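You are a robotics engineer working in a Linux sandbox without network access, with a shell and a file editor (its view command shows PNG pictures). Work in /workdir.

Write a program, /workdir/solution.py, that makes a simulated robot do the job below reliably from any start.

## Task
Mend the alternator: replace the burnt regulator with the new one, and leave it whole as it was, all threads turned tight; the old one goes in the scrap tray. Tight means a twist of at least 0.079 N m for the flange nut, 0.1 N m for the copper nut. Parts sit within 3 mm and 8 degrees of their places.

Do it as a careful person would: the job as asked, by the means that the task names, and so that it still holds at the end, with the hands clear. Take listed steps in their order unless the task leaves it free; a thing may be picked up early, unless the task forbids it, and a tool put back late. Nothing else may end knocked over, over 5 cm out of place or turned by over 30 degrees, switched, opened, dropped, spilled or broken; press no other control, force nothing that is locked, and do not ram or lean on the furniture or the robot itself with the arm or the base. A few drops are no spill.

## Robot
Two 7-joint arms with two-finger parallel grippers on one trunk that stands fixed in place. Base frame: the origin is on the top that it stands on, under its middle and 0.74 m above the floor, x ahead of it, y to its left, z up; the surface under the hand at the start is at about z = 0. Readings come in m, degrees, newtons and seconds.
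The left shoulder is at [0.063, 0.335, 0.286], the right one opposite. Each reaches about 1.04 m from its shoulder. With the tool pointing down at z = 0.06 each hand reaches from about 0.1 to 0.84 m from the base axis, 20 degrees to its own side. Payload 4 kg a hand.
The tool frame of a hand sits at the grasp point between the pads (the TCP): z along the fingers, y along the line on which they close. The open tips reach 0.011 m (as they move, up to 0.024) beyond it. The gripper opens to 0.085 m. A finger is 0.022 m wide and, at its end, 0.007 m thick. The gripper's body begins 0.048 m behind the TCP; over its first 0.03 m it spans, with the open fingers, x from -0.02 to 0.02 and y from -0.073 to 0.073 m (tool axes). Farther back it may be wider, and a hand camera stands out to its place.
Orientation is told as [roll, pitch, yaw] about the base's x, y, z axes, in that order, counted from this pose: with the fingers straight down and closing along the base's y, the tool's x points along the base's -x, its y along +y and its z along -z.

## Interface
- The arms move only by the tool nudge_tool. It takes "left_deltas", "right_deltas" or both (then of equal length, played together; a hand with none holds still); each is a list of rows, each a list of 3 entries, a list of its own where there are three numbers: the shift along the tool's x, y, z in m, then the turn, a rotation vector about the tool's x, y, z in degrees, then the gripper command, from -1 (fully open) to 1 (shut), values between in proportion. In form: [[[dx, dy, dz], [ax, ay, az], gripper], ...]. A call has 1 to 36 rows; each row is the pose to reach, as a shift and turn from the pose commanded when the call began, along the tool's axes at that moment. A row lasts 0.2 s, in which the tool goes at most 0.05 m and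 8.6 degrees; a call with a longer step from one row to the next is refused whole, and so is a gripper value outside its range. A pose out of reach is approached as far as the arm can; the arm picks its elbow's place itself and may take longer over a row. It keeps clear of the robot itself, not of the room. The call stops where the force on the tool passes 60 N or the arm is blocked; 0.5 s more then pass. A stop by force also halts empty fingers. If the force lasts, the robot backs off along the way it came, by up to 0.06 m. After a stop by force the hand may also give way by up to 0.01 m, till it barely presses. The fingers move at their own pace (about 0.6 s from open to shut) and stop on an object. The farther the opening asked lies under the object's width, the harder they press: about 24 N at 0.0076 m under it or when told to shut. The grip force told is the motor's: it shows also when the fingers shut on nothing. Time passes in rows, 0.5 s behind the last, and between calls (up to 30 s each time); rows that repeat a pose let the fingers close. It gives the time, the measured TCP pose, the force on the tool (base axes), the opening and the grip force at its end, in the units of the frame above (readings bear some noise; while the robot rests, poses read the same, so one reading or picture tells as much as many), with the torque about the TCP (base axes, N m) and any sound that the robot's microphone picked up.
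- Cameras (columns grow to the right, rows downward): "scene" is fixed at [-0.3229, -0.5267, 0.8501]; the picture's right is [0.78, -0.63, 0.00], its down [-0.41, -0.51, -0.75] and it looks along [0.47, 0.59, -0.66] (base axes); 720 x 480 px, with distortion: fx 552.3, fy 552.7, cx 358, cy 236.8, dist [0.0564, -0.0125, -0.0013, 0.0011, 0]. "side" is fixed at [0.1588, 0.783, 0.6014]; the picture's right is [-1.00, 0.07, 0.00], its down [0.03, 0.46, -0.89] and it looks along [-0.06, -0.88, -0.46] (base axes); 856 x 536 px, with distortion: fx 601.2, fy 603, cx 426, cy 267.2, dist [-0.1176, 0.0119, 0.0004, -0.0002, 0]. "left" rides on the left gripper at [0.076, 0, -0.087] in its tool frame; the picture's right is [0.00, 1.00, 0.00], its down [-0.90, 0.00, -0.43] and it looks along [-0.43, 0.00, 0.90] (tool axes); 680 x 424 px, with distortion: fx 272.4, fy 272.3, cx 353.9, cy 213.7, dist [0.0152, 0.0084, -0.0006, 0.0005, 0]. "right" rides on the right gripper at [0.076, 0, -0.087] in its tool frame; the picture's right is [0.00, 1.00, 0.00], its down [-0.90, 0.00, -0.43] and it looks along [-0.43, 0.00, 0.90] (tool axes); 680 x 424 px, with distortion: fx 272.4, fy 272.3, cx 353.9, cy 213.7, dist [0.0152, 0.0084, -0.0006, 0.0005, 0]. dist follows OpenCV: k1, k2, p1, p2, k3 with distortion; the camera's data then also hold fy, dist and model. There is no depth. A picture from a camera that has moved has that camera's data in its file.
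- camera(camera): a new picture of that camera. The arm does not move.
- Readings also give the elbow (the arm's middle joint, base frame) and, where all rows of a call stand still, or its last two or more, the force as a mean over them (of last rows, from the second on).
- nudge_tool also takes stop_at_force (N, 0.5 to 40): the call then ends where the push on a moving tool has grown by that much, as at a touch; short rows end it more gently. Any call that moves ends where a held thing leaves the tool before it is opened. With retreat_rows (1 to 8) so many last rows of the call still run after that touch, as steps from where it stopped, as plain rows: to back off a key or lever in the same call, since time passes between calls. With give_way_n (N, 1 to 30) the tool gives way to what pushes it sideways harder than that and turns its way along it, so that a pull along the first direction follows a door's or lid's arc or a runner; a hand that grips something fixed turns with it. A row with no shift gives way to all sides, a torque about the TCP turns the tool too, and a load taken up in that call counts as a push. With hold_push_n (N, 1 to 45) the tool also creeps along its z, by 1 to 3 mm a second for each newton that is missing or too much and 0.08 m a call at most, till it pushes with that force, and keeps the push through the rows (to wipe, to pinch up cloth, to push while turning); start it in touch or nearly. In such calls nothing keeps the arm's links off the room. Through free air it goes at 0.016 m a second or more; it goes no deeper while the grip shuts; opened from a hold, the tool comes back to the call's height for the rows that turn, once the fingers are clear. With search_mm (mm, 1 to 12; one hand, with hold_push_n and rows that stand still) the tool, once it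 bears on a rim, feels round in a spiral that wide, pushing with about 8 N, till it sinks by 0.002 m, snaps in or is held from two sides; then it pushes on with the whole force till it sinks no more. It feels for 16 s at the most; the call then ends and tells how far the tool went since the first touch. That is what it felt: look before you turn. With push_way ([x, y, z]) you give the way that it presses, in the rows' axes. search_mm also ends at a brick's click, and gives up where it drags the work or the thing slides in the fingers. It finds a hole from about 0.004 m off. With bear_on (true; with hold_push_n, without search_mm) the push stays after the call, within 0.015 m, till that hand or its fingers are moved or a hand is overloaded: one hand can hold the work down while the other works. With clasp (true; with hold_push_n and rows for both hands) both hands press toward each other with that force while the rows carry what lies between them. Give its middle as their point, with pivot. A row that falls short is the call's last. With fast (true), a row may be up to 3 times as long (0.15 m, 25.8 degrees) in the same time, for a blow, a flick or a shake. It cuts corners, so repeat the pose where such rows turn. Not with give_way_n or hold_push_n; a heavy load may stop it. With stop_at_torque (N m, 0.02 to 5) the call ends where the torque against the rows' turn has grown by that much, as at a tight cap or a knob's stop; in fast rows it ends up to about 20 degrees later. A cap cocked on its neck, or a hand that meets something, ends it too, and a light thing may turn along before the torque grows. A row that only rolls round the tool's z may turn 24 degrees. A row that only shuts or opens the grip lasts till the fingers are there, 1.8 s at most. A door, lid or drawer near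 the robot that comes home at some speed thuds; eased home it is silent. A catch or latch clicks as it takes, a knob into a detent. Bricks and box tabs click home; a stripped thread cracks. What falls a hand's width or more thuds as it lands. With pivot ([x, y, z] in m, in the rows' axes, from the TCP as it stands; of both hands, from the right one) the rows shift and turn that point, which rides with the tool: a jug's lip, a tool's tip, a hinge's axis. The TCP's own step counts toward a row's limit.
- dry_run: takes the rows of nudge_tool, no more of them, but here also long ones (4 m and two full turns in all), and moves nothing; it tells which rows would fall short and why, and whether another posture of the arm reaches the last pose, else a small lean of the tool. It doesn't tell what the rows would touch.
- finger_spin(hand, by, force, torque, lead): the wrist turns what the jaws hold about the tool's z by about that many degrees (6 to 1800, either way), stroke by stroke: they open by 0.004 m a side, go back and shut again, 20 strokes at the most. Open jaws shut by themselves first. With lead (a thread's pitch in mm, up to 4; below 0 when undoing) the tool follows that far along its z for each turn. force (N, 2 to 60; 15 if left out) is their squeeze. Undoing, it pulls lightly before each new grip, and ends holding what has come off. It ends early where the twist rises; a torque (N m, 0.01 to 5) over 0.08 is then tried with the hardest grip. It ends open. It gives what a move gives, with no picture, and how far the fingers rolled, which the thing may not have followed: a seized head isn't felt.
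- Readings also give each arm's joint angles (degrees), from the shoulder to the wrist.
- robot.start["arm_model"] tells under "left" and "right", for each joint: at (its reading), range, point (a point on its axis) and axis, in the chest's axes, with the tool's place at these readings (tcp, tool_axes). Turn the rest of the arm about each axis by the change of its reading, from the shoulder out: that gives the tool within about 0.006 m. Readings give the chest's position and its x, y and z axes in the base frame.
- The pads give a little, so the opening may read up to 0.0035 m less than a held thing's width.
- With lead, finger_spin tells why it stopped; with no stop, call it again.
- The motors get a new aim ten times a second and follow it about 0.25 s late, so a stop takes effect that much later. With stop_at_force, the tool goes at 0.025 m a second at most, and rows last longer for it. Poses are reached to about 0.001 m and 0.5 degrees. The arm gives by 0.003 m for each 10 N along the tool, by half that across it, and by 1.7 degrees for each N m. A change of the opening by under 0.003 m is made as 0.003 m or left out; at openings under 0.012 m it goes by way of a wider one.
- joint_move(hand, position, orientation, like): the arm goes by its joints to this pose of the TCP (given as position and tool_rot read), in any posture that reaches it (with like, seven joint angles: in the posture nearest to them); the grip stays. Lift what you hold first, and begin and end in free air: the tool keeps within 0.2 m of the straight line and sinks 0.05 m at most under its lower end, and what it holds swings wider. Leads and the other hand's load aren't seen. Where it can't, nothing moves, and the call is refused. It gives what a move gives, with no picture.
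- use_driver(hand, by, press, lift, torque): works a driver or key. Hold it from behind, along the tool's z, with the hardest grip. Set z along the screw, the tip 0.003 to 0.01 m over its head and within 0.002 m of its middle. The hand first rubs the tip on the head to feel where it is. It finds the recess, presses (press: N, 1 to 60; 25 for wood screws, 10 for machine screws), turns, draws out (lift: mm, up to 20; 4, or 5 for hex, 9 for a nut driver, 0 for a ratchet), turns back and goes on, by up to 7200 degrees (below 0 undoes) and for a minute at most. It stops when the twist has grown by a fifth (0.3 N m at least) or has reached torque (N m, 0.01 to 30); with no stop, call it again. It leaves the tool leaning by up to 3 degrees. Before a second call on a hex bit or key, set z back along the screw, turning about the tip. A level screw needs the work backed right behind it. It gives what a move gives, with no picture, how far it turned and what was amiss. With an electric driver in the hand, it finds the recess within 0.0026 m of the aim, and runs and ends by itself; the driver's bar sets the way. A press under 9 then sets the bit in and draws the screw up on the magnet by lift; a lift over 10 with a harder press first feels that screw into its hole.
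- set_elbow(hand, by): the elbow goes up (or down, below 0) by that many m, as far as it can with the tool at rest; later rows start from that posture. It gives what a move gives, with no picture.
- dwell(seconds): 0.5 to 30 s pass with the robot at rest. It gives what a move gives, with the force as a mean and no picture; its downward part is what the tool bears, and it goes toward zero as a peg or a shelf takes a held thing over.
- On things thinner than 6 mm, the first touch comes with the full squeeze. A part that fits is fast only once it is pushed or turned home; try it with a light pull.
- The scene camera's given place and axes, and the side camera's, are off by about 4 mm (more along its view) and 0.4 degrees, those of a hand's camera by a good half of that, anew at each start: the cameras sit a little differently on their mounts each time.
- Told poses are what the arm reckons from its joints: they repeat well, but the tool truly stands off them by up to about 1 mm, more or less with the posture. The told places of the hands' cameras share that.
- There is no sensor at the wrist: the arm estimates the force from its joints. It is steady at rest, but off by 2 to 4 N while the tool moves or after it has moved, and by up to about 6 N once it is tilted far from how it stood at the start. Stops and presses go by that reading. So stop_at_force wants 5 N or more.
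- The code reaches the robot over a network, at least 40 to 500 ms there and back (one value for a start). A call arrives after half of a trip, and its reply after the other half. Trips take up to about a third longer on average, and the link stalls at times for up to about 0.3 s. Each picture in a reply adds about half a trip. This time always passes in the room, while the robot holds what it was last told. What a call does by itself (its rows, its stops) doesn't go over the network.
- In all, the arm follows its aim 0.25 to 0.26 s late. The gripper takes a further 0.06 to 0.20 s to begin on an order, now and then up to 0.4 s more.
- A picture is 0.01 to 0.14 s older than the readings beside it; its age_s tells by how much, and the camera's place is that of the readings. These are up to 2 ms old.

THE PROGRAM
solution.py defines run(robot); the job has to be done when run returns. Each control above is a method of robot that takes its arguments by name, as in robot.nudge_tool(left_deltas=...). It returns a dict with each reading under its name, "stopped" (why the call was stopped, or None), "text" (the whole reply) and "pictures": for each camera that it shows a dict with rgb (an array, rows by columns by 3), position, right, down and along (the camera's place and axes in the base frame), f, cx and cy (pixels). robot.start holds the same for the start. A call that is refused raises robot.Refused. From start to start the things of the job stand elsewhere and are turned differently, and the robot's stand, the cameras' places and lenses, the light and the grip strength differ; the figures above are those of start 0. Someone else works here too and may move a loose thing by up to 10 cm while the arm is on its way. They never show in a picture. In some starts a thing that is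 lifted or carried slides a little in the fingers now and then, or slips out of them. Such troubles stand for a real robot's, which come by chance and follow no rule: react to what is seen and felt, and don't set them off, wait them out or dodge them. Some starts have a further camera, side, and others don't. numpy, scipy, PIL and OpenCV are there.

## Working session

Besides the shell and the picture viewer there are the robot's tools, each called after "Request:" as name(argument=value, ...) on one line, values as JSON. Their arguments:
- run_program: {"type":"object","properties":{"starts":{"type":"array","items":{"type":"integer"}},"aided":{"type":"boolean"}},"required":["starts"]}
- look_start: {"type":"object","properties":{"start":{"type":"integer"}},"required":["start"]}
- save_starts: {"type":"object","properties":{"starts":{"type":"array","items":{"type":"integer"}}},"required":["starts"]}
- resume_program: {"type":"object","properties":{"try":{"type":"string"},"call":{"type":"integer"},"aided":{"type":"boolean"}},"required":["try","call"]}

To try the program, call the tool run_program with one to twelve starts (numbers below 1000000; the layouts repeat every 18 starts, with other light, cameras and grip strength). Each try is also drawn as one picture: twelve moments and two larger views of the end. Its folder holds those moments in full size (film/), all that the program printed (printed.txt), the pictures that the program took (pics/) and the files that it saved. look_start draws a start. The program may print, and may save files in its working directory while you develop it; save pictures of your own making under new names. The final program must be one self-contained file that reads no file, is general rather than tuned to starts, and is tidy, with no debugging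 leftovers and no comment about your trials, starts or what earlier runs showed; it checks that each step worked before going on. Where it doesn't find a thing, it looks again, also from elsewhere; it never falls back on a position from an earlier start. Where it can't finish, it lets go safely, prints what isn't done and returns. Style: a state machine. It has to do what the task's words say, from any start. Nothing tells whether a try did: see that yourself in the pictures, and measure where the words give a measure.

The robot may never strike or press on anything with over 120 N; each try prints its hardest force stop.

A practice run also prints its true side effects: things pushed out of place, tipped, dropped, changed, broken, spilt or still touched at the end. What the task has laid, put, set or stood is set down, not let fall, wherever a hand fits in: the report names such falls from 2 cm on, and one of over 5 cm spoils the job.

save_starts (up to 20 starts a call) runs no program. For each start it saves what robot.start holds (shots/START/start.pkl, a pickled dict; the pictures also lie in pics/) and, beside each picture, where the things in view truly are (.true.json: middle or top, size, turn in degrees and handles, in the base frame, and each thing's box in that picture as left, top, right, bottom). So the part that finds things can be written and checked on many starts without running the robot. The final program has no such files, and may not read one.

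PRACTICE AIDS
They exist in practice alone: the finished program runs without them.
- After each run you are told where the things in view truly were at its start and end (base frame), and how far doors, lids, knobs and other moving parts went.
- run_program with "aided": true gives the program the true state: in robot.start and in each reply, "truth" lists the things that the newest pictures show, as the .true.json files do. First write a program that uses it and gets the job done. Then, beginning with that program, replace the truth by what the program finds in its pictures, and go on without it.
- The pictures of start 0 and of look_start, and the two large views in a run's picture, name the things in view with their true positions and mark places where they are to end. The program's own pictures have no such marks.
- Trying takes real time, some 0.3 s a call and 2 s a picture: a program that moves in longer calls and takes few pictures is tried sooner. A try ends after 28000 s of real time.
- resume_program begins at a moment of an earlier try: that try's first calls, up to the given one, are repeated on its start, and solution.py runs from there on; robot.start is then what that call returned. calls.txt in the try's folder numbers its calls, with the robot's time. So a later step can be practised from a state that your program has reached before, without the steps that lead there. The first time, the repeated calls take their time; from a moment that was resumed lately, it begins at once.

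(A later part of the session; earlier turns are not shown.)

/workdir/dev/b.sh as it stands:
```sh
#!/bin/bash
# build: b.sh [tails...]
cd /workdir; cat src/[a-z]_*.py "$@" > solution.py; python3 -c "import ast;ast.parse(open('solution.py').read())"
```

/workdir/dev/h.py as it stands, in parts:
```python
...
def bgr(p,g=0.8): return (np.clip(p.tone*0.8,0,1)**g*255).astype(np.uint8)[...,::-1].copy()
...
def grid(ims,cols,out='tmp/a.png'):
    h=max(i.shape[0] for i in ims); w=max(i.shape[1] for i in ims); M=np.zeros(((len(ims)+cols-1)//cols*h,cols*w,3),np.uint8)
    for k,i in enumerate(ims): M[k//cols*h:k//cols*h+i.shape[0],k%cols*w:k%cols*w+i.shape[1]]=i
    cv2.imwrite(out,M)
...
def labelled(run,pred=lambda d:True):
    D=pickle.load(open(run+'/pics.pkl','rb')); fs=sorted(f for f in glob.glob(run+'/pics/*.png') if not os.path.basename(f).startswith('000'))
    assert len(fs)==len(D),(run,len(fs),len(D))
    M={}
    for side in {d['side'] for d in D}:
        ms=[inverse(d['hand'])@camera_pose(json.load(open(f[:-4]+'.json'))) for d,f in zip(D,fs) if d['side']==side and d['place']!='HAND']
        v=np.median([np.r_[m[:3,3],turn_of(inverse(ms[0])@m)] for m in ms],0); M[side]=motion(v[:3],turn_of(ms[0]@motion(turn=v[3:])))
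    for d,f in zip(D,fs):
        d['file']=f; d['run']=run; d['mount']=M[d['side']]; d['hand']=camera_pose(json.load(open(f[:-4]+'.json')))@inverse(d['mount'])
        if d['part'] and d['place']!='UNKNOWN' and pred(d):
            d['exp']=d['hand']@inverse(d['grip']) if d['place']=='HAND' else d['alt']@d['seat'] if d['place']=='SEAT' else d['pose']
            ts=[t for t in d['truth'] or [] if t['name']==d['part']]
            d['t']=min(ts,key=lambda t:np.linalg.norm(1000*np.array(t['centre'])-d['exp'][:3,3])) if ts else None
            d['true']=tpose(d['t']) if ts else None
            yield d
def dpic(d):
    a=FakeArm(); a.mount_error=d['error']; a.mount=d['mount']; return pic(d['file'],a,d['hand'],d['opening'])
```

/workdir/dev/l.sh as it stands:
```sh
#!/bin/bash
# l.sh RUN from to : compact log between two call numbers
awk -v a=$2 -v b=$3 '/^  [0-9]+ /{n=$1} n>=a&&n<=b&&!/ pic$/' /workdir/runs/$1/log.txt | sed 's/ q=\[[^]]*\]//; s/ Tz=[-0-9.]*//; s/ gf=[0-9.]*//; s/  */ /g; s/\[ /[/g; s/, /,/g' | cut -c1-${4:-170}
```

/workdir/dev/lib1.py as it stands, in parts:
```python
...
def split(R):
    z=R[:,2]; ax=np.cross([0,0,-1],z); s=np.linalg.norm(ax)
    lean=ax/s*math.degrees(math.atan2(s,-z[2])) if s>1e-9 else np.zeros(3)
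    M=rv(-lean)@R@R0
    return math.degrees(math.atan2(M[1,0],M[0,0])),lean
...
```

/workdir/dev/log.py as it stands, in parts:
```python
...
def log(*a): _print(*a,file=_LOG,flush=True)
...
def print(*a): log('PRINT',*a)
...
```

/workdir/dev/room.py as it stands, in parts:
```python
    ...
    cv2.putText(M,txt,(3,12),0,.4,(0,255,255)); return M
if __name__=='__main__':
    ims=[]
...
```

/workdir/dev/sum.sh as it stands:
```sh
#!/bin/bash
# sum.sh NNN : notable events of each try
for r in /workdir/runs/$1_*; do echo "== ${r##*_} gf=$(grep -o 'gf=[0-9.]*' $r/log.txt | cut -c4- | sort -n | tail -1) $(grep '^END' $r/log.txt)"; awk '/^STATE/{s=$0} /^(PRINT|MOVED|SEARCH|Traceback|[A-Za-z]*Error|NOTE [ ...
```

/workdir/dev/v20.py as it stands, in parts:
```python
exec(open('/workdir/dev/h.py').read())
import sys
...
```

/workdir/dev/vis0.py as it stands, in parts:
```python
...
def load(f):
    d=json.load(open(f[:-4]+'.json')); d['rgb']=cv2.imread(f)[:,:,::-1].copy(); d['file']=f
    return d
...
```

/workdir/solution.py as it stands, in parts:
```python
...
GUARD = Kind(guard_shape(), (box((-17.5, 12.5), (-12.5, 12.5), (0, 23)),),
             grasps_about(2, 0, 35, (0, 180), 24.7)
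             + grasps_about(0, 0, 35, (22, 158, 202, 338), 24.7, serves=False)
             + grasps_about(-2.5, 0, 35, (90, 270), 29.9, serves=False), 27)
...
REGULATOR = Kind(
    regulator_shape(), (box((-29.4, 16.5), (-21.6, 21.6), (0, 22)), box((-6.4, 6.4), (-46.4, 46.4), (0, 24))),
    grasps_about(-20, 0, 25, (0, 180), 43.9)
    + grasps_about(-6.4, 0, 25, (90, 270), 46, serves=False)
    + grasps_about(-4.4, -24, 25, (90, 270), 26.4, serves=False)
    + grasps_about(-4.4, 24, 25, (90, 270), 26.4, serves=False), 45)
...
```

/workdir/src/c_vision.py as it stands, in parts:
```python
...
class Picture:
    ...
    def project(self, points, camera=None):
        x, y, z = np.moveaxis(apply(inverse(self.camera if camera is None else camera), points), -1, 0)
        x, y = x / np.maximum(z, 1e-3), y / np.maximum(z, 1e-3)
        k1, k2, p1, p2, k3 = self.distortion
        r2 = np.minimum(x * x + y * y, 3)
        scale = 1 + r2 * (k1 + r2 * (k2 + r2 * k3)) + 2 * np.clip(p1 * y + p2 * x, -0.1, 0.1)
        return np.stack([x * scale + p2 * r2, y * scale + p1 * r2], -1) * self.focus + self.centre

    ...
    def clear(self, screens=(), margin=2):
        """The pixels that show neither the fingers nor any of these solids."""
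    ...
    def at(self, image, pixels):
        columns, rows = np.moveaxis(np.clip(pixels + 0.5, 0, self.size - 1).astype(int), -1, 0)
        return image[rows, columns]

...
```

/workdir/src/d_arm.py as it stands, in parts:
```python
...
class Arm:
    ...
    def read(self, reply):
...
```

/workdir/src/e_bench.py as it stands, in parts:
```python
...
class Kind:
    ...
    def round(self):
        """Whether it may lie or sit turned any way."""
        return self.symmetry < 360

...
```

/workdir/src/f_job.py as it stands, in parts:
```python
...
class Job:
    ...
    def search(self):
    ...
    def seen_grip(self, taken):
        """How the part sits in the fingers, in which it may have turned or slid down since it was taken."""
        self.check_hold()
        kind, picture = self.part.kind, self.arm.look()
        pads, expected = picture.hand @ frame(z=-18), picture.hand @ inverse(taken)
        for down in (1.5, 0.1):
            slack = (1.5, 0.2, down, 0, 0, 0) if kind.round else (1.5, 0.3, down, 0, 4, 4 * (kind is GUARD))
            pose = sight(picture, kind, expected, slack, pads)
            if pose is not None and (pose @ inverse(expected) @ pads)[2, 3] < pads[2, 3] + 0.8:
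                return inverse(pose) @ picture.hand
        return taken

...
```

Request:
run_program(starts=[108,117,120,122], aided=true)

```text
start 108: the program ran to its end; ended at 1049 s after 374 calls; force stops 0; side effects: none; picture: runs/031_start108/film.png
truly, at the start (base frame, m): new regulator middle [0.009, -0.135, 0.012], turned 38.0 degrees; alternator cover middle [0.15, 0.07, 0.153], turned -90.0 degrees; insulating bush middle [0.185, 0.1, 0.167], turned -90.0 degrees; flange nut middle [0.124, 0.11, 0.165], turned -90.0 degrees; flange nut middle [0.124, 0.03, 0.165], turned -90.0 degrees; copper nut middle [0.185, 0.1, 0.177], turned -90.0 degrees; burnt regulator middle [0.117, 0.07, 0.146], turned -90.0 degrees; scrap top [0.154, -0.166, 0.004], turned -100.0 degrees; alternator leaflet middle [0.423, 0.046, 0.133], turned -106.0 degrees; bearing cap middle [0.385, -0.26, 0.01], turned -92.0 degrees
truly, at the end (base frame, m): new regulator middle [0.117, 0.07, 0.146], turned -90.0 degrees; slip ring guard middle [0.149, 0.07, 0.146], turned -92.0 degrees; alternator cover middle [0.151, 0.07, 0.153], turned -90.0 degrees; insulating bush middle [0.185, 0.099, 0.167], turned -92.0 degrees; flange nut middle [0.124, 0.11, 0.165], turned 43.0 degrees; flange nut middle [0.124, 0.03, 0.165], turned 157.0 degrees; copper nut middle [0.185, 0.1, 0.177], turned 167.0 degrees; burnt regulator middle [0.155, -0.16, 0.016], turned 172.0 degrees; scrap top [0.154, -0.166, 0.004], turned -100.0 degrees; clear lid middle [0.19, -0.495, 0.032], turned -90.0 degrees; fuse board leaflet middle [0.424, -0.75, 0.133], turned -90.0 degrees; camshaft middle [0.218, 0.745, 0.041], turned 0.0 degrees
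end INSPECT burnt regulator 1048

start 117: the program ran to its end; ended at 1151 s after 421 calls; force stops 0; side effects: none; picture: runs/031_start117/film.png
truly, at the start (base frame, m): new regulator middle [0.002, -0.124, 0.012], turned -96.0 degrees; alternator cover middle [0.15, 0.07, 0.153], turned -90.0 degrees; insulating bush middle [0.185, 0.1, 0.167], turned -90.0 degrees; flange nut middle [0.124, 0.11, 0.165], turned -90.0 degrees; flange nut middle [0.124, 0.03, 0.165], turned -90.0 degrees; copper nut middle [0.185, 0.1, 0.177], turned -90.0 degrees; burnt regulator middle [0.117, 0.07, 0.146], turned -90.0 degrees; scrap top [0.142, -0.148, 0.004], turned -73.0 degrees; alternator leaflet middle [0.383, 0.103, 0.133], turned -101.0 degrees; bearing cap middle [0.385, -0.26, 0.01], turned -92.0 degrees
truly, at the end (base frame, m): new regulator middle [0.117, 0.07, 0.146], turned -90.0 degrees; alternator cover middle [0.15, 0.07, 0.153], turned -91.0 degrees; insulating bush middle [0.185, 0.099, 0.167], turned -90.0 degrees; flange nut middle [0.124, 0.11, 0.165], turned 163.0 degrees; flange nut middle [0.124, 0.03, 0.165], turned 156.0 degrees; copper nut middle [0.185, 0.1, 0.177], turned 166.0 degrees; burnt regulator middle [0.141, -0.14, 0.016], turned -162.0 degrees; scrap top [0.142, -0.148, 0.004], turned -73.0 degrees; clear lid middle [0.19, -0.495, 0.032], turned -90.0 degrees; fuse board leaflet middle [0.424, -0.75, 0.133], turned -90.0 degrees
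end INSPECT burnt regulator 1151

start 120: the program ran to its end; ended at 1285 s after 635 calls; force stops 0; side effects: none; picture: runs/031_start120/film.png
truly, at the start (base frame, m): new regulator middle [0.044, -0.183, 0.012], turned 3.0 degrees; slip ring guard middle [0.198, 0.02, 0.146], turned -90.0 degrees; alternator cover middle [0.2, 0.02, 0.153], turned -90.0 degrees; insulating bush middle [0.235, 0.05, 0.167], turned -90.0 degrees; flange nut middle [0.174, 0.06, 0.165], turned -90.0 degrees; flange nut middle [0.174, -0.02, 0.165], turned -90.0 degrees; copper nut middle [0.235, 0.05, 0.177], turned -90.0 degrees; burnt regulator middle [0.167, 0.02, 0.146], turned -90.0 degrees; scrap top [0.193, -0.18, 0.004], turned -93.0 degrees; alternator leaflet middle [0.418, -0.02, 0.133], turned -92.0 degrees; bearing cap middle [0.435, -0.31, 0.01], turned -92.0 degrees; scrap tray middle [0.193, -0.18, 0.015], turned -93.0 degrees
truly, at the end (base frame, m): new regulator middle [0.167, 0.02, 0.146], turned -90.0 degrees; slip ring guard middle [0.198, 0.02, 0.146], turned -94.0 degrees; alternator cover middle [0.201, 0.02, 0.153], turned -90.0 degrees; insulating bush middle [0.235, 0.05, 0.167], turned -89.0 degrees; flange nut middle [0.174, 0.06, 0.165], turned 172.0 degrees; flange nut middle [0.174, -0.02, 0.165], turned 165.0 degrees; copper nut middle [0.235, 0.05, 0.177], turned 53.0 degrees; burnt regulator middle [0.193, -0.175, 0.016], turned 177.0 degrees; scrap top [0.193, -0.18, 0.004], turned -93.0 degrees; clear lid middle [0.24, -0.545, 0.032], turned -90.0 degrees; grey relay middle [0.105, -0.55, 0.026], turned -90.0 degrees; black relay middle [0.105, -0.61, 0.026], turned -90.0 degrees
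end INSPECT burnt regulator 1285

start 122: the program ran to its end; ended at 1111 s after 410 calls; force stops 0; side effects: none; picture: runs/031_start122/film.png
truly, at the start (base frame, m): new regulator middle [0.101, -0.201, 0.012], turned -121.0 degrees; alternator cover middle [0.15, 0.12, 0.153], turned -90.0 degrees; insulating bush middle [0.185, 0.15, 0.167], turned -90.0 degrees; flange nut middle [0.124, 0.16, 0.165], turned -90.0 degrees; flange nut middle [0.124, 0.08, 0.165], turned -90.0 degrees; copper nut middle [0.185, 0.15, 0.177], turned -90.0 degrees; burnt regulator middle [0.117, 0.12, 0.146], turned -90.0 degrees; scrap top [0.189, -0.06, 0.004], turned -4.0 degrees; alternator leaflet middle [0.46, 0.119, 0.133], turned -85.0 degrees; bearing cap middle [0.385, -0.21, 0.01], turned -92.0 degrees
truly, at the end (base frame, m): new regulator middle [0.117, 0.12, 0.146], turned -90.0 degrees; slip ring guard middle [0.148, 0.119, 0.146], turned -89.0 degrees; alternator cover middle [0.15, 0.12, 0.153], turned -90.0 degrees; insulating bush middle [0.185, 0.149, 0.167], turned -83.0 degrees; flange nut middle [0.124, 0.16, 0.165], turned 167.0 degrees; flange nut middle [0.124, 0.08, 0.165], turned 159.0 degrees; copper nut middle [0.185, 0.15, 0.177], turned 52.0 degrees; burnt regulator middle [0.188, -0.057, 0.016], turned -166.0 degrees; scrap top [0.189, -0.06, 0.004], turned -4.0 degrees; fuse board leaflet middle [0.424, -0.7, 0.133], turned -90.0 degrees; clear lid middle [0.19, -0.445, 0.032], turned -90.0 degrees
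end INSPECT burnt regulator 1111
```

```bash
cd /workdir; dev/sum.sh 031 8 | cut -c1-200; grep -c untwist runs/031_*/log.txt; grep -c dry runs/031_start120/log.txt; grep '^STATE' runs/031_start120/log.txt | cut -c7-70 | head -30 | tr '\n' ';'
```

```text
== start108 gf=30.8 END t 1048.4
== start117 gf=30.6 END t 1150.8
  FIT alternator cover 0.0 call 223 :: PRINT alternator cover: it does not go on
  FIT alternator cover 0.0 call 223 :: NOTE HAND [([0.149, 0.073, 0.216], -94.0, 5)]
== start120 gf=23.6 END t 1285.1
  FIT alternator cover 0.0 call 309 :: PRINT alternator cover: it does not go on
  FIT alternator cover 0.0 call 309 :: NOTE HAND [([0.199, 0.023, 0.218], -85.0, 1)]
  FIT alternator cover 0.0 call 360 :: PRINT alternator cover: it does not go on
  FIT alternator cover 0.0 call 360 :: NOTE HAND [([0.199, 0.023, 0.218], -85.0, 2)]
  FIT alternator cover 0.0 call 411 :: PRINT alternator cover: it does not go on
  FIT alternator cover 0.0 call 411 :: NOTE HAND [([0.198, 0.022, 0.218], -84.0, 0)]
  PICK_UP copper nut 0.0 call 560 :: PRINT copper nut: the fingers have not taken it
  PICK_UP copper nut 0.0 call 560 :: NOTE LOOSE [([0.307, 0.233, 0.005], 32.0, 0)]
== start122 gf=30.6 END t 1110.8
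  PICK_UP copper nut 0.0 call 324 :: PRINT copper nut: the fingers have not taken it
  PICK_UP copper nut 0.0 call 324 :: NOTE LOOSE [([0.257, 0.075, 0.005], 32.0, 0)]
runs/031_start108/log.txt:1
runs/031_start117/log.txt:1
runs/031_start120/log.txt:1
runs/031_start122/log.txt:0
66
SURVEY None None call 0 t 0 cpu 1;TAKE_OFF copper nut 0.0 call 27 t 40 cpu 12;PUT_ASIDE copper nut 0.0 call 57 t 148 cpu 12;TAKE_OFF insulating bush 0.0 call 133 t 178 cpu 13;PUT_ASIDE insulating bush 0.0 call 138 t 186 cpu 13;TAKE_OFF flange nut 0.0 call 144 t 194 cpu 13;PUT_ASIDE flange nut 0.0 call 174 t 302 cpu 14;TAKE_OFF flange nut 0.0 call 180 t 313 cpu 14;PUT_ASIDE flange nut 0.0 call 210 t 410 cpu 14;TAKE_OFF alternator cover 0.0 call 216 t 421 cpu 15;PUT_ASIDE alternator cover 0.0 call 221 t 432 cpu 15;TAKE_OFF slip ring guard 0.0 call 227 t 441 cpu 15;PUT_ASIDE slip ring guard 0.0 call 232 t 450 cpu 15;TAKE_OFF burnt regulator 0.0 call 238 t 460 cpu 15;SCRAP burnt regulator 0.0 call 243 t 470 cpu 15;PICK_UP new regulator 0.0 call 252 t 482 cpu 16;PUT_ASIDE new regulator 0.0 call 260 t 493 cpu 16;PICK_UP new regulator 0.0 call 267 t 508 cpu 17;FIT new regulator 0.0 call 275 t 520 cpu 17;PICK_UP slip ring guard 0.0 call 284 t 533 cpu 17;FIT slip ring guard 0.0 call 292 t 544 cpu 18;PICK_UP alternator cover 0.0 call 301 t 556 cpu 18;FIT alternator cover 0.0 call 309 t 566 cpu 18;BACK_OFF alternator cover 0.0 call 346 t 630 cpu 19;PUT_ASIDE alternator cover 0.0 call 346 t 630 cpu 19;PICK_UP alternator cover 0.0 call 352 t 639 cpu 19;FIT alternator cover 0.0 call 360 t 648 cpu 19;BACK_OFF alternator cover 0.0 call 397 t 711 cpu 20;PUT_ASIDE alternator cover 0.0 call 397 t 711 cpu 20;PICK_UP alternator cover 0.0 call 403 t 720 cpu 20;
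```

```bash
cd /workdir && dev/l.sh 031_start122 324 336 160; dev/l.sh 031_start120 563 572 160; dev/l.sh 031_start120 57 131 260 | uniq -c | cut -c1-260 | (head -5; echo ...; tail -8)
```

```text
 sight insulating bush 0.0 1.59 vs guess [0.6 0.2 0.4 0. 0. 0. ] vs true [0.6 1. 0.4 0. ] tilt 0
STATE PICK_UP copper nut 0.0 call 324 t 891 cpu 17
 326 [895] l 10 [283.6 149.1 71.6 -30. ] w=26.9 F=[0.9,0.3,0.4] T [0.9 -1. -71.6 150. ] tilt 0 
 sight copper nut 0.0 1.78 vs guess [0.3 0.9 0. 0. 0. -0. ] vs true [-0.1 0.9 0. 0. ] tilt 0
 329 [898] l 4 [283.4 149.2 56.3 -30. ] w=26.9 F=[-0.1,-0.7,0.0] T abs [260. 84. 0. 122.] tilt 0 
 330 [900] l 7 [283.7 148.8 26.3 -30. ] w=26.9 F=[0.5,-0.1,-0.1] T abs [257. 75. 0. 122.] tilt 0 
 331 [901] l 1 [283.9 148.8 26.4 -30. ] w=0.0 F=[0.4,-0.1,-0.2] T abs [257. 75. 0. 122.] tilt 0 
PRINT copper nut: the fingers have not taken it
NOTE LOOSE [([0.257,0.075,0.005],32.0,0)]
STATE BACK_OFF copper nut 0.0 call 331 t 901 cpu 17
 332 [903] l 1 [283.9 148.8 26.4 -30. ] w=26.9 F=[0.4,-0.1,-0.1] T abs [257. 75. 0. 122.] tilt 0 
 333 [904] l 4 [283.7 149.4 71.3 -30. ] w=26.9 F=[0.3,0.3,-1.6] T abs [257. 75. 0. 122.] tilt 0 
STATE SEARCH copper nut 0.0 call 333 t 904 cpu 17
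 335 [908] l 8 [233. 189.8 220.3 -38.9] w=26.9 F=[-0.2,-0.5,0.2] T abs [257. 75. 0. 122.] tilt 0 
 sight copper nut 0.0 1.81 vs guess [0.4 0.5 0. 0. 0. -0. ] vs true [-1.7 0.9 0. 0. ] tilt 0
 565 [1099] l 4 [270.7 177.4 56.8 -30.1] w=27.1 F=[-0.3,-2.1,-0.5] T abs [307. 233. 0. 122.] tilt 0 
 566 [1101] l 8 [270.8 177.1 27.1 -30.1] w=27.1 F=[-1.2,-1.4,-0.2] T abs [307. 233. 0. 122.] tilt 0 
 567 [1102] l 1 [270.8 177.1 27.1 -30. ] w=0.0 F=[-1.1,-1.3,-0.3] T abs [307. 233. 0. 122.] tilt 0 
PRINT copper nut: the fingers have not taken it
NOTE LOOSE [([0.307,0.233,0.005],32.0,0)]
STATE BACK_OFF copper nut 0.0 call 567 t 1102 cpu 24
 568 [1104] l 1 [270.8 177.1 27.1 -30. ] w=26.9 F=[-1.2,-1.4,-0.4] T abs [307. 233. 0. 122.] tilt 0 
 569 [1105] l 4 [270.8 177.2 71.7 -30.1] w=26.9 F=[-0.2,-1.4,-0.8] T abs [307. 233. 0. 122.] tilt 0 
STATE SEARCH copper nut 0.0 call 569 t 1105 cpu 24
 571 [1107] l 8 [217.6 215.7 220.1 -36.1] w=26.9 F=[-1.5,-3.1,0.2] T abs [307. 233. 0. 122.] tilt 0 
      1  sight copper nut 0.0 1.46 vs guess [-0.1 0. 0. 0. -0. 0. ] vs true [-0.5 0.2 0.6 0. ] tilt 1
      1 STATE PUT_ASIDE copper nut 0.0 call 57 t 148 cpu 12
      1  59 [154] l 23 [271.6 176. 61.1 -29.8] w=12.9 F=[-0.5,-1.3,-1.1] T [-0.6 -0.3 -27.1 149.8] tilt 0 
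      1  dry left hand would fall short: row 13,14,15 (row 13: joint 1 at its end (1 is at the shoulder); short by 0.017 m and 2.0 degrees; another posture of the arm reaches the last pose)
      1  dry left hand would fall short: row 10,11,12,13 (row 10: joint 1 at its end (1 is at the shoulder); short by 0.02 m and 2.0 degrees; another posture of the arm reaches the last pose)
...
      1  dry left hand would fall short: row 16,17,18,19 (row 16: joint 1 at its end (1 is at the shoulder); short by 0.022 m and 3.0 degrees; another posture of the arm reaches the last pose)
      1  dry left hand would fall short: row 16,17,18,19 (row 16: joint 1 at its end (1 is at the shoulder); short by 0.026 m and 4.0 degrees; another posture of the arm reaches the last pose)
      1  126 [164] l 9 [271.1 176.6 400. -29.9] w=12.9 F=[-0.2,-2.6,0.0] T [-0.3 0.2 -27. 149.9] tilt 0 
      1 NOTE untwist
      1  127 [169] l 0 [270.3 -30.1 399.9 -53.7] w=12.9 F=[-0.2,-0.7,0.3] T [-0.2 -0.2 -26.9 149.7] tilt 1 
      1  129 [173] l 16 [272.3 175.7 61.6 -30.1] w=12.9 F=[1.5,0.2,0.1] T [-0.5 0.1 -25.6 150.1] tilt 0 
      1  130 [175] l 9 [272.1 175.6 25.6 -30.1] w=12.9 F=[-0.5,-2.6,0.6] T [-0.3 0.3 -25.6 150.1] tilt 0 
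      1  131 [176] l 1 [272.1 175.6 25.5 -30.1] w=27.1 F=[-0.6,-3.0,0.0] T [-0.3 0.3 -25.5 150.1] tilt 0 
```

```bash
cd /workdir && for s in 108 117 120; do grep '^STATE' runs/030_start$s/log.txt | tail -1; stat -c '%y' runs/030_start$s/log.txt; done; stat -c '%y' runs/030_start105/log.txt runs/030_start105/solution.py; python3 - <<'P'
import sys; sys.path.insert(0,'dev'); from ed import sub
sub('src/f_job.py',("0, 4, 4 * (kind is GUARD))","0, 4, 4 * (kind is not REGULATOR))"))
P
dev/b.sh dev/log.py dev/drop.py
```

```text
STATE GIVE_UP burnt regulator 0.0 call 770 t 2428 cpu 3962
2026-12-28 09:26:55.651488602 +0000
STATE GIVE_UP slip ring guard 61 call 1854 t 6878 cpu 8818
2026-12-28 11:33:26.099342940 +0000
STATE GIVE_UP flange nut 104 call 2725 t 4951 cpu 858
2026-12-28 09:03:51.815422446 +0000
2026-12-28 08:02:55.039247629 +0000
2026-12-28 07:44:18.249093538 +0000
```

Request:
run_program(starts=[123,124,125,126,127,128,129,130], aided=true)

```text
start 123: the program ran to its end; ended at 1021 s after 380 calls; force stops 0; side effects: none; picture: runs/032_start123/film.png
truly, at the start (base frame, m): new regulator middle [0.084, -0.097, 0.012], turned -74.0 degrees; alternator cover middle [0.2, 0.12, 0.153], turned -90.0 degrees; insulating bush middle [0.235, 0.15, 0.167], turned -90.0 degrees; flange nut middle [0.174, 0.16, 0.165], turned -90.0 degrees; flange nut middle [0.174, 0.08, 0.165], turned -90.0 degrees; copper nut middle [0.235, 0.15, 0.177], turned -90.0 degrees; burnt regulator middle [0.167, 0.12, 0.146], turned -90.0 degrees; scrap top [0.234, -0.102, 0.004], turned -125.0 degrees; alternator leaflet middle [0.453, 0.245, 0.133], turned -88.0 degrees; bearing cap middle [0.435, -0.21, 0.01], turned -92.0 degrees; scrap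 tray middle [0.234, -0.102, 0.015], turned -125.0 degrees
truly, at the end (base frame, m): new regulator middle [0.084, -0.097, 0.012], turned -74.0 degrees; slip ring guard middle [0.198, 0.12, 0.146], turned -90.0 degrees; alternator cover middle [0.357, -0.055, 0.039], turned -74.0 degrees; insulating bush middle [0.266, 0.175, 0.012], turned -65.0 degrees; flange nut middle [0.312, 0.255, 0.004], turned 73.0 degrees; flange nut middle [0.351, 0.071, 0.004], turned -146.0 degrees; copper nut middle [0.28, 0.054, 0.008], turned -152.0 degrees; burnt regulator middle [0.167, 0.12, 0.146], turned -90.0 degrees; scrap top [0.234, -0.102, 0.004], turned -125.0 degrees; scrap tray middle [0.234, -0.102, 0.015], turned -125.0 degrees; bearing cap middle [0.435, -0.21, 0.01], turned -92.0 degrees; alternator leaflet middle [0.455, 0.247, 0.133], turned -87.0 degrees; clear lid middle [0.24, -0.445, 0.032], turned -90.0 degrees; fuse board leaflet middle [0.474, -0.7, 0.133], turned -90.0 degrees; black relay middle [0.105, -0.51, 0.026], turned -90.0 degrees; grey relay middle [0.105, -0.45, 0.026], turned -90.0 degrees
end SEARCH alternator cover 1021

start 124: the program ran to its end; ended at 2220 s after 800 calls; force stops 0; side effects: al burnt was dropped, not set down; picture: runs/032_start124/film.png
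truly, at the start (base frame, m): new regulator middle [0.252, 0.059, 0.012], turned 74.0 degrees; alternator cover middle [0.15, 0.07, 0.153], turned -90.0 degrees; insulating bush middle [0.185, 0.1, 0.167], turned -90.0 degrees; flange nut middle [0.124, 0.11, 0.165], turned -90.0 degrees; flange nut middle [0.124, 0.03, 0.165], turned -90.0 degrees; copper nut middle [0.185, 0.1, 0.177], turned -90.0 degrees; burnt regulator middle [0.117, 0.07, 0.146], turned -90.0 degrees; scrap top [0.206, -0.132, 0.004], turned -105.0 degrees; alternator leaflet middle [0.439, 0.004, 0.133], turned -88.0 degrees; bearing cap middle [0.385, -0.26, 0.01], turned -92.0 degrees; scrap tray middle [0.206, -0.132, 0.015], turned -105.0 degrees
truly, at the end (base frame, m): 
end PUT_ASIDE alternator cover 2220

start 125: the program ran to its end; ended at 2906 s after 1270 calls; force stops 0; side effects: al burnt was dropped, not set down; picture: runs/032_start125/film.png
truly, at the start (base frame, m): new regulator middle [0.05, -0.12, 0.012], turned -113.0 degrees; alternator cover middle [0.2, 0.02, 0.153], turned -90.0 degrees; insulating bush middle [0.235, 0.05, 0.167], turned -90.0 degrees; flange nut middle [0.174, 0.06, 0.165], turned -90.0 degrees; flange nut middle [0.174, -0.02, 0.165], turned -90.0 degrees; copper nut middle [0.235, 0.05, 0.177], turned -90.0 degrees; burnt regulator middle [0.167, 0.02, 0.146], turned -90.0 degrees; scrap top [0.196, -0.183, 0.004], turned -173.0 degrees; alternator leaflet middle [0.45, -0.021, 0.133], turned -74.0 degrees
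truly, at the end (base frame, m): new regulator middle [0.167, 0.02, 0.146], turned -90.0 degrees; slip ring guard middle [0.196, 0.019, 0.165], turned 97.0 degrees; alternator cover middle [0.223, 0.212, 0.024], turned -61.0 degrees; insulating bush middle [0.292, -0.036, 0.006], turned 142.0 degrees; flange nut middle [0.137, -0.041, 0.012], turned 145.0 degrees; flange nut middle [0.276, -0.035, 0.012], turned -157.0 degrees; copper nut middle [0.306, 0.062, 0.005], turned 123.0 degrees; burnt regulator middle [0.163, -0.111, 0.012], turned -10.0 degrees; scrap top [0.192, -0.198, 0.004], turned -161.0 degrees; alternator leaflet middle [0.454, -0.023, 0.133], turned -75.0 degrees; scrap tray middle [0.192, -0.198, 0.015], turned -161.0 degrees
end PUT_ASIDE alternator cover 2906

start 126: the program ran to its end; ended at 1031 s after 349 calls; force stops 0; side effects: none; picture: runs/032_start126/film.png
truly, at the start (base frame, m): new regulator middle [0.009, -0.135, 0.012], turned 38.0 degrees; alternator cover middle [0.15, 0.07, 0.153], turned -90.0 degrees; insulating bush middle [0.185, 0.1, 0.167], turned -90.0 degrees; flange nut middle [0.124, 0.11, 0.165], turned -90.0 degrees; flange nut middle [0.124, 0.03, 0.165], turned -90.0 degrees; copper nut middle [0.185, 0.1, 0.177], turned -90.0 degrees; burnt regulator middle [0.117, 0.07, 0.146], turned -90.0 degrees; scrap top [0.154, -0.165, 0.004], turned -100.0 degrees; alternator leaflet middle [0.423, 0.047, 0.133], turned -106.0 degrees; bearing cap middle [0.385, -0.26, 0.01], turned -92.0 degrees
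truly, at the end (base frame, m): new regulator middle [0.009, -0.135, 0.012], turned 38.0 degrees; slip ring guard middle [0.148, 0.07, 0.146], turned -90.0 degrees; alternator cover middle [0.302, 0.413, 0.024], turned -20.0 degrees; insulating bush middle [0.237, 0.138, 0.006], turned -66.0 degrees; flange nut middle [0.288, 0.087, 0.004], turned -72.0 degrees; flange nut middle [0.22, -0.045, 0.006], turned 44.0 degrees; copper nut middle [0.221, 0.105, 0.011], turned 120.0 degrees; burnt regulator middle [0.117, 0.07, 0.146], turned -90.0 degrees; scrap top [0.154, -0.165, 0.004], turned -100.0 degrees; alternator leaflet middle [0.423, 0.047, 0.133], turned -106.0 degrees; camshaft middle [0.218, 0.745, 0.041], turned 0.0 degrees; camshaft rest middle [0.273, 0.745, 0.02], turned 0.0 degrees; clear lid middle [0.19, -0.495, 0.032], turned -90.0 degrees; fuse board leaflet middle [0.424, -0.75, 0.133], turned -90.0 degrees
end SEARCH alternator cover 1030

start 127: the program ran to its end; ended at 959 s after 345 calls; force stops 0; side effects: none; picture: runs/032_start127/film.png
truly, at the start (base frame, m): new regulator middle [0.085, -0.047, 0.012], turned 88.0 degrees; slip ring guard middle [0.198, 0.12, 0.146], turned -90.0 degrees; alternator cover middle [0.2, 0.12, 0.153], turned -90.0 degrees; insulating bush middle [0.235, 0.15, 0.167], turned -90.0 degrees; flange nut middle [0.174, 0.16, 0.165], turned -90.0 degrees; flange nut middle [0.174, 0.08, 0.165], turned -90.0 degrees; copper nut middle [0.235, 0.15, 0.177], turned -90.0 degrees; burnt regulator middle [0.167, 0.12, 0.146], turned -90.0 degrees; scrap top [0.235, -0.103, 0.004], turned -80.0 degrees; alternator leaflet middle [0.458, 0.039, 0.133], turned -80.0 degrees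; bearing cap middle [0.435, -0.21, 0.01], turned -92.0 degrees
truly, at the end (base frame, m): new regulator middle [0.085, -0.047, 0.012], turned 88.0 degrees; slip ring guard middle [0.198, 0.12, 0.146], turned -90.0 degrees; alternator cover middle [0.302, 0.509, 0.024], turned 5.0 degrees; insulating bush middle [0.061, -0.132, 0.006], turned -135.0 degrees; flange nut middle [0.024, -0.1, 0.004], turned 88.0 degrees; flange nut middle [0.151, 0.036, 0.01], turned 143.0 degrees; copper nut middle [0.139, -0.005, 0.007], turned -5.0 degrees; burnt regulator middle [0.167, 0.12, 0.146], turned -90.0 degrees; scrap top [0.235, -0.103, 0.004], turned -80.0 degrees; alternator leaflet middle [0.458, 0.039, 0.133], turned -80.0 degrees; scrap tray middle [0.235, -0.103, 0.015], turned -80.0 degrees; clear lid middle [0.24, -0.445, 0.032], turned -90.0 degrees; fuse board leaflet middle [0.474, -0.7, 0.133], turned -90.0 degrees; bearing cap middle [0.435, -0.21, 0.01], turned -92.0 degrees; black relay middle [0.105, -0.51, 0.026], turned -90.0 degrees; grey relay middle [0.105, -0.45, 0.026], turned -90.0 degrees
end SEARCH alternator cover 959

start 128: the program ran to its end; ended at 1908 s after 931 calls; force stops 0; side effects: al regulator on the floor; al burnt was dropped, not set down; al regulator was dropped, not set down; al cover was dropped, not set down; picture: runs/032_start128/film.png
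truly, at the start (base frame, m): new regulator middle [0.062, 0.169, 0.012], turned -63.0 degrees; alternator cover middle [0.2, 0.12, 0.153], turned -90.0 degrees; insulating bush middle [0.235, 0.15, 0.167], turned -90.0 degrees; flange nut middle [0.174, 0.16, 0.165], turned -90.0 degrees; flange nut middle [0.174, 0.08, 0.165], turned -90.0 degrees; copper nut middle [0.235, 0.15, 0.177], turned -90.0 degrees; burnt regulator middle [0.167, 0.12, 0.146], turned -90.0 degrees; scrap top [0.136, -0.122, 0.004], turned -73.0 degrees; alternator leaflet middle [0.438, 0.127, 0.133], turned -98.0 degrees; bearing cap middle [0.435, -0.21, 0.01], turned -92.0 degrees; scrap tray middle [0.136, -0.122, 0.015], turned -73.0 degrees
truly, at the end (base frame, m): new regulator middle [0.089, -0.413, -0.715], turned 95.0 degrees; slip ring guard middle [0.099, -0.096, 0.018], turned -21.0 degrees; alternator cover middle [0.285, -0.127, 0.028], turned -87.0 degrees; insulating bush middle [0.317, -0.133, 0.006], turned -119.0 degrees; flange nut middle [0.198, 0.226, 0.007], turned 175.0 degrees; flange nut middle [0.251, -0.077, 0.004], turned -170.0 degrees; copper nut middle [0.396, -0.147, 0.005], turned 131.0 degrees; burnt regulator middle [0.139, -0.127, 0.016], turned 76.0 degrees; scrap top [0.135, -0.141, 0.004], turned -75.0 degrees; scrap tray middle [0.135, -0.141, 0.015], turned -75.0 degrees; bearing cap middle [0.435, -0.21, 0.01], turned -92.0 degrees; clear lid middle [0.24, -0.445, 0.032], turned -90.0 degrees; grey relay middle [0.105, -0.45, 0.026], turned -90.0 degrees; green relay middle [0.045, -0.45, 0.026], turned -90.0 degrees; relay block middle [0.075, -0.48, 0.009], turned -90.0 degrees; alternator leaflet middle [0.438, 0.127, 0.133], turned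 -98.0 degrees
end SEARCH new regulator 1908

start 129: the program ran to its end; ended at 1556 s after 621 calls; force stops 0; side effects: none; picture: runs/032_start129/film.png
truly, at the start (base frame, m): new regulator middle [0.028, -0.14, 0.012], turned 155.0 degrees; alternator cover middle [0.2, 0.12, 0.153], turned -90.0 degrees; insulating bush middle [0.235, 0.15, 0.167], turned -90.0 degrees; flange nut middle [0.174, 0.16, 0.165], turned -90.0 degrees; flange nut middle [0.174, 0.08, 0.165], turned -90.0 degrees; copper nut middle [0.235, 0.15, 0.177], turned -90.0 degrees; burnt regulator middle [0.167, 0.12, 0.146], turned -90.0 degrees; scrap top [0.237, -0.097, 0.004], turned -100.0 degrees; alternator leaflet middle [0.462, 0.085, 0.133], turned -81.0 degrees; scrap tray middle [0.237, -0.097, 0.015], turned -100.0 degrees; bearing cap middle [0.435, -0.21, 0.01], turned -92.0 degrees
truly, at the end (base frame, m): new regulator middle [0.028, -0.14, 0.012], turned 155.0 degrees; slip ring guard middle [0.198, 0.12, 0.146], turned -90.0 degrees; alternator cover middle [0.209, -0.071, 0.038], turned 77.0 degrees; insulating bush middle [0.109, -0.119, 0.006], turned -144.0 degrees; flange nut middle [0.179, 0.03, 0.012], turned -113.0 degrees; copper nut middle [0.067, -0.26, 0.008], turned -70.0 degrees; burnt regulator middle [0.167, 0.12, 0.146], turned -90.0 degrees; scrap top [0.237, -0.097, 0.004], turned -100.0 degrees; scrap tray middle [0.237, -0.097, 0.015], turned -100.0 degrees; alternator leaflet middle [0.462, 0.085, 0.133], turned -81.0 degrees; bearing cap middle [0.435, -0.21, 0.01], turned -92.0 degrees; clear lid middle [0.24, -0.445, 0.032], turned -90.0 degrees; fuse board leaflet middle [0.474, -0.7, 0.133], turned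 -90.0 degrees; black relay middle [0.105, -0.51, 0.026], turned -90.0 degrees; grey relay middle [0.105, -0.45, 0.026], turned -90.0 degrees
end SEARCH alternator cover 1556

start 130: the program ran to its end; ended at 1650 s after 701 calls; force stops 0; side effects: al burnt was dropped, not set down; picture: runs/032_start130/film.png
truly, at the start (base frame, m): new regulator middle [0.053, -0.154, 0.012], turned 113.0 degrees; alternator cover middle [0.2, 0.12, 0.153], turned -90.0 degrees; insulating bush middle [0.235, 0.15, 0.167], turned -90.0 degrees; flange nut middle [0.174, 0.16, 0.165], turned -90.0 degrees; flange nut middle [0.174, 0.08, 0.165], turned -90.0 degrees; copper nut middle [0.235, 0.15, 0.177], turned -90.0 degrees; burnt regulator middle [0.167, 0.12, 0.146], turned -90.0 degrees; scrap top [0.186, -0.1, 0.004], turned -90.0 degrees; alternator leaflet middle [0.435, 0.202, 0.133], turned -91.0 degrees
truly, at the end (base frame, m): new regulator middle [0.106, -0.115, 0.025], turned 79.0 degrees; slip ring guard middle [0.151, -0.008, 0.012], turned -61.0 degrees; alternator cover middle [0.54, -0.139, 0.024], turned -90.0 degrees; insulating bush middle [0.286, 0.158, 0.01], turned -138.0 degrees; flange nut middle [0.242, 0.073, 0.01], turned 103.0 degrees; flange nut middle [0.22, 0.178, 0.01], turned -71.0 degrees; copper nut middle [0.267, -0.023, 0.007], turned 168.0 degrees; burnt regulator middle [0.256, 0.009, 0.018], turned -43.0 degrees; scrap top [0.19, -0.105, 0.004], turned -91.0 degrees; scrap tray middle [0.19, -0.105, 0.015], turned -91.0 degrees; bearing cap middle [0.435, -0.21, 0.01], turned -92.0 degrees; clear lid middle [0.24, -0.445, 0.032], turned -90.0 degrees; grey relay middle [0.105, -0.45,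 0.026], turned -90.0 degrees; alternator leaflet middle [0.435, 0.202, 0.133], turned -91.0 degrees; green relay middle [0.045, -0.45, 0.026], turned -90.0 degrees; relay block middle [0.075, -0.48, 0.009], turned -90.0 degrees
end SEARCH new regulator 1650
```

```bash
cd /workdir; cat > dev/ds.py <<'P'
import sys,re,glob
for r in sorted(glob.glob('/workdir/runs/%s_*'%sys.argv[1])):
    print('==',r.split('_')[-1]); out=[]; last=None; new=False
    for l in open(r+'/log.txt'):
        l=l.rstrip()
        if l.startswith('DROP'): out.append('\n '+' '.join(l.split('[')[0].split()[1:])[:14]); new=True
        elif l.startswith('NOTE HAND') and new:
            out.append('@%s'%n); new=False
        elif re.match(r'  \d+ ',l): n=l.split()[0]
        elif l.startswith('    rests'): last=l
        elif l.startswith('STATE'):
            w=l.split(); s=w[1]
            if last and s not in('BACK_OFF','SEARCH'):
                m=re.search(r'rests (\d) \[\(([\d.]+), ([\d.]+), \[([-\d.]+), ([-\d.]+), ([-\d.]+)',last); t=re.search(r'true \(\[(-?\d+), (-?\d+), (-?\d+)\], (\d+)',last)
                if m: out.append('{%s:%s (%.0f,%.0f,%.0f)%s}'%(m[2],m[3],float(m[4]),float(m[5]),float(m[6]),' T%s d%.0f'%(t[4],((float(m[4])-int(t[1]))**2+(float(m[5])-int(t[2]))**2)**.5) if t else ' T?'))
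                last=None
            if s=='TURN_OVER': out.append('TURN')
            if s=='PICK_UP' : out.append('<'+w[2][:3]+'>')
        elif l.startswith('PRINT') and 'dropped' not in l: out.append('!'+' '.join(l.split()[-5:])[:34])
        elif l.startswith('NOTE LOST'): out.append('LOST-'+l.split()[2]+'@'+n)
        elif re.match(r'\w*Error',l): out.append('\n'+l[:200])
        elif 'blocked' in l: out.append('BLOCKED@'+l.split()[0])
    print(' '.join(out))
P
python3 dev/ds.py 032
```

```text
== start123

 copper nut @59 {104:1.35 (246,-12,4) T103 d76} 
 insulating bus @108 {0.0:1.71 (268,174,12) T0 d2} 
 flange nut @170 {0.0:1.63 (161,98,161) T0 d1} <fla> 
 flange nut @240 {180:1.38 (350,68,0) T0 d3} 
 alternator cov @274 !is not to be found LOST-alternator@378
== start124

 copper nut @59 {104:1.67 (297,197,0) T103 d1} 
 insulating bus @87 {0.0:1.87 (240,-1,0) T?} 
 flange nut @140 {0.0:1.76 (117,60,161) T?} <fla> 
 flange nut @211 {0.0:1.47 (103,-77,0) T?} 
 alternator cov @239 {0.0:1.58 (300,301,0) T?} 
 slip ring guar @267 {61:1.49 (244,92,0) T?} 
 burnt regulato @295 !is not to be found LOST-burnt@420 {180:0.59 (235,-72,4) T?} <new> 
 new regulator @432 {180:1.51 (281,138,0) T?} <new> <new> TURN {0.0:1.55 (252,-307,0) T?} <new> <sli> !hand can get at it {61:0.75 (244,63,0) T?} <sli> !hand can get at it {61:0.82 (241,23,0) T?} <sli> !hand can get at it !is not to be found LOST-slip@763 {61:1.39 (243,5,0) T?} <alt> !is not where it was {0.0:1.71 (293,314,0) T?} <alt> !for it on the table !for it on the table !for it on the table !for it on the table !for it on the table LOST-alternator@798
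== start125

 copper nut @58 {0.0:1.85 (305,62,0) T0 d1} 
 insulating bus @159 {0.0:1.92 (290,-37,0) T180 d1} 
 flange nut @212 {104:0.89 (54,-160,0) T99 d145} 
 flange nut @345 {104:0.92 (298,136,0) T103 d172} 
 alternator cov @491 {0.0:1.68 (226,216,0) T0 d2} 
 slip ring guar @519 {180:1.37 (351,294,0) T180 d3} 
 burnt regulato @550 {0.0:1.41 (143,-99,0) T0 d7} <bur> !hand can get at it {0.0:1.02 (143,-99,0) T0 d7} <bur> !hand can get at it !is not to be found LOST-burnt@735 {180:0.45 (307,-32,0) T0 d181} <new> !is not where it was {0.0:1.51 (39,-113,0) T0 d6} <new> 
 new regulator @770 {180:1.4 (16,-159,0) T180 d1} <new> TURN !room to turn it over <new> TURN {0.0:1.52 (333,-286,0) T0 d9} <new> <sli> <sli> TURN {90:1.22 (438,399,0) T90 d1} <sli> TURN {0.0:1.07 (438,393,0) T0 d0} <sli> 
 slip ring guar @987 {180:1.6 (258,294,0) T180 d2} <sli> !hand can get at it {180:1.22 (257,294,0) T180 d3} <sli> !hand can get at it {0.0:1.03 (257,298,0) T180 d3} <sli> <sli> !it does not go on <sli> !it does not go on <sli> !it does not go on LOST-slip@1253 <alt> !for it on the table !for it on the table !for it on the table !for it on the table !for it on the table !for it on the table LOST-alternator@1268
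== start126

 copper nut @58 {104:0.98 (26,-155,0) T0 d325} 
 insulating bus @96 {0.0:1.87 (237,136,0) T0 d2} 
 flange nut @149 {0.0:1.74 (156,124,161) T0 d2} <fla> 
 flange nut @220 {104:1.15 (219,-46,0) T103 d1} 
 alternator cov @254 !is not to be found LOST-alternator@347
== start127

 copper nut @59 {104:1.54 (140,-4,0) T105 d1} 
 insulating bus @87 
 flange nut @136 {0.0:1.8 (169,128,161) T0 d1} <fla> 
 flange nut @207 {0.0:1.67 (155,32,12) T0 d6} 
 alternator cov @244 !is not to be found LOST-alternator@343
== start128

 copper nut @60 {0.0:1.88 (237,117,161) T0 d2} <cop> !the fingers have met something {0.0:1.28 (236,119,161) T0 d3} <cop> !the fingers have met something {180:1.36 (239,115,161) T0 d4} <cop> !fingers have not taken it {104:1.43 (39,157,0) T0 d201} 
 insulating bus @306 
 flange nut @355 !is not to be found LOST-flange@575 {180:0.65 (48,210,0) T37 d151} 
 flange nut @609 {180:1.6 (149,-71,4) T?} <fla> TURN !has not been turned over 
 alternator cov @659 {0.0:1.08 (285,-127,0) T4 d0} 
 slip ring guar @693 {90:1.44 (124,-97,4) T90 d1} 
 burnt regulato @727 {0.0:1.39 (-4,150,0) T0 d5} <bur> <bur> <new> 
 new regulator @803 !is not to be found LOST-new@929
== start129

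 copper nut @59 {104:1.68 (155,212,12) T103 d127} 
 insulating bus @194 
 flange nut @243 {0.0:1.75 (172,147,161) T0 d1} <fla> 
 flange nut @318 !is not to be found LOST-flange@493 {104:0.81 (165,-160,0) T96 d191} 
 alternator cov @502 !is not to be found LOST-alternator@619
== start130

 copper nut @59 {104:1.32 (258,-12,0) T103 d0} 
 insulating bus @93 {90:1.37 (121,37,0) T90 d205} 
 flange nut @158 {180:1.07 (290,163,0) T0 d148} 
 flange nut @288 {0.0:1.64 (228,27,12) T0 d4} 
 alternator cov @324 
 slip ring guar @348 {0.0:1.42 (158,-2,0) T0 d4} 
 burnt regulato @379 {180:0.81 (259,6,0) T16 d4} <bur> !is not where it was !is not to be found LOST-burnt@549 {180:0.28 (432,-131,0) T16 d225} <new> 
 new regulator @561 !is not to be found LOST-new@699
```

```bash
cd /workdir && cat > dev/lost.py <<'P'
exec(open('/workdir/dev/h.py').read())
def allpics(run):
    D=pickle.load(open(run+'/pics.pkl','rb')); fs=sorted(f for f in glob.glob(run+'/pics/*.png') if not os.path.basename(f).startswith('000'))
    for d,f in zip(D,fs): d['file']=f
    return D
def best_view(run,a,b,name,near=None):
    D=[d for d in allpics(run) if a<=d['n']<=b]; T=[t for d in D for t in d['truth'] or [] if t['name']==name and (near is None or math.dist(1000*np.array(t['centre'][:2]),near)<30)]
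    c=1000*np.array(T[-1]['centre']) if T else np.array([*near,10]); out=[]
    for d in D:
        p=dpic(d); u=p.project(c[None])[0]
        if 60<u[0]<620 and 40<u[1]<330 and p.at(p.clear(),u[None])[0]: out.append((np.linalg.norm(p.eye-c),d['n'],p,u))
    return T and T[-1],sorted(out,key=lambda o:o[0])
def crop(p,u,half,size=300,txt=''):
    sc=size/2/half; M=np.array([[sc,0,sc*(half-u[0])],[0,sc,sc*(half-u[1])]]); im=cv2.warpAffine(bgr(p),M,(size,size),flags=cv2.INTER_CUBIC); cv2.putText(im,txt,(3,12),0,.42,(0,255,255)); return im
if __name__=='__main__':
    ims=[]
    for spec in sys.argv[1:]:
        s,a,b,name,*near=spec.split(','); run='runs/'+s; t,V=best_view(run,int(a),int(b),name,tuple(map(float,near)) or None)
        print(spec,t and (t['centre'],t['yaw'],t['tilt']),[(v[1],round(v[0])) for v in V[:5]])
        if V: r,n,p,u=V[0]; ims.append(crop(p,u,(110 if 'cover' in name else 80 if 'reg' in name else 45)*272/r,txt='%s %d'%(s[9:],n)))
    grid(ims,5)
P
python3 dev/lost.py "032_start123,274,378,alternator cover" "032_start129,502,619,alternator cover" "032_start126,254,347,alternator cover,302,413" "032_start127,244,343,alternator cover,302,509" "032_start125,550,735,burnt regulator" "032_start130,379,549,burnt regulator" "032_start130,561,699,new regulator" "032_start128,355,575,flange nut,198,226" "032_start125,987,1100,slip ring guard" "032_start124,267,295,slip ring guard,244,92" "032_start128,60,200,copper nut"; grep -A12 'DROP burnt' runs/032_start124/log.txt | grep -v '^  [0-9]' | cut -c1-150;  grep -n 'places' runs/032_start124/log.txt | sed -n 7,9p | cut -c1-220
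```

```text
032_start123,274,378,alternator cover ([0.357, -0.055, 0.039], -74.0, 14) [(340, 148), (375, 150), (295, 152), (298, 152), (334, 152)]
032_start129,502,619,alternator cover ([0.209, -0.071, 0.038], 77.0, 180) [(583, 162), (616, 162), (532, 162), (577, 163), (580, 163)]
032_start126,254,347,alternator cover,302,413 ([0.302, 0.413, 0.024], -20.0, 180) [(275, 169), (317, 170), (347, 170), (320, 174), (278, 177)]
032_start127,244,343,alternator cover,302,509 ([0.302, 0.509, 0.024], 5.0, 180) [(253, 325), (272, 342), (312, 344), (250, 358), (269, 385)]
032_start125,550,735,burnt regulator ([0.142, -0.106, 0.012], -20.0, 0) [(620, 180), (591, 194), (623, 195), (585, 200), (626, 225)]
032_start130,379,549,burnt regulator ([0.256, 0.009, 0.018], -43.0, 16) [(501, 168), (409, 173), (489, 173), (519, 173), (429, 174)]
032_start130,561,699,new regulator ([0.106, -0.115, 0.025], 79.0, 42) [(651, 141), (681, 144), (591, 144), (594, 145), (582, 146)]
032_start128,355,575,flange nut,198,226 ([0.198, 0.226, 0.007], 175.0, 37) [(547, 220), (541, 234), (553, 235), (544, 247), (456, 259)]
032_start125,987,1100,slip ring guard ([0.259, 0.296, 0.012], -129.0, 180) [(1014, 358), (1008, 379)]
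032_start124,267,295,slip ring guard,244,92 [] [(288, 235), (279, 321), (282, 365), (273, 370), (276, 373)]
032_start128,60,200,copper nut ([0.235, 0.116, 0.166], 119.0, 0) [(134, 144), (98, 144), (69, 147), (119, 164), (84, 165)]
DROP burnt regulator [155.  -17.1 218.7 -43.4]
PRINT burnt regulator dropped
NOTE HAND []
STATE BACK_OFF burnt regulator 0.0 call 296 t 791 cpu 352
STATE SEARCH burnt regulator 0.0 call 298 t 794 cpu 352
314:    places [[241.0, -45.0, 0.0], [255.0, -49.0, 0.0], [213.0, -63.0, 4.0], [231.0, 75.0, 0.0], [275.0, 135.0, 0.0], [259.0, 113.0, 0.0]] true []
355:    places [[145.0, -45.0, 0.0], [127.0, -45.0, 0.0], [255.0, -47.0, 0.0], [239.0, -75.0, 4.0], [183.0, -223.0, 0.0], [329.0, 5.0, 0.0]] true []
386:    places [[249.0, -45.0, 0.0], [255.0, 33.0, 0.0], [233.0, 13.0, 0.0], [255.0, -155.0, 4.0], [183.0, -21.0, 12.0], [227.0, -77.0, 4.0]] true []
```

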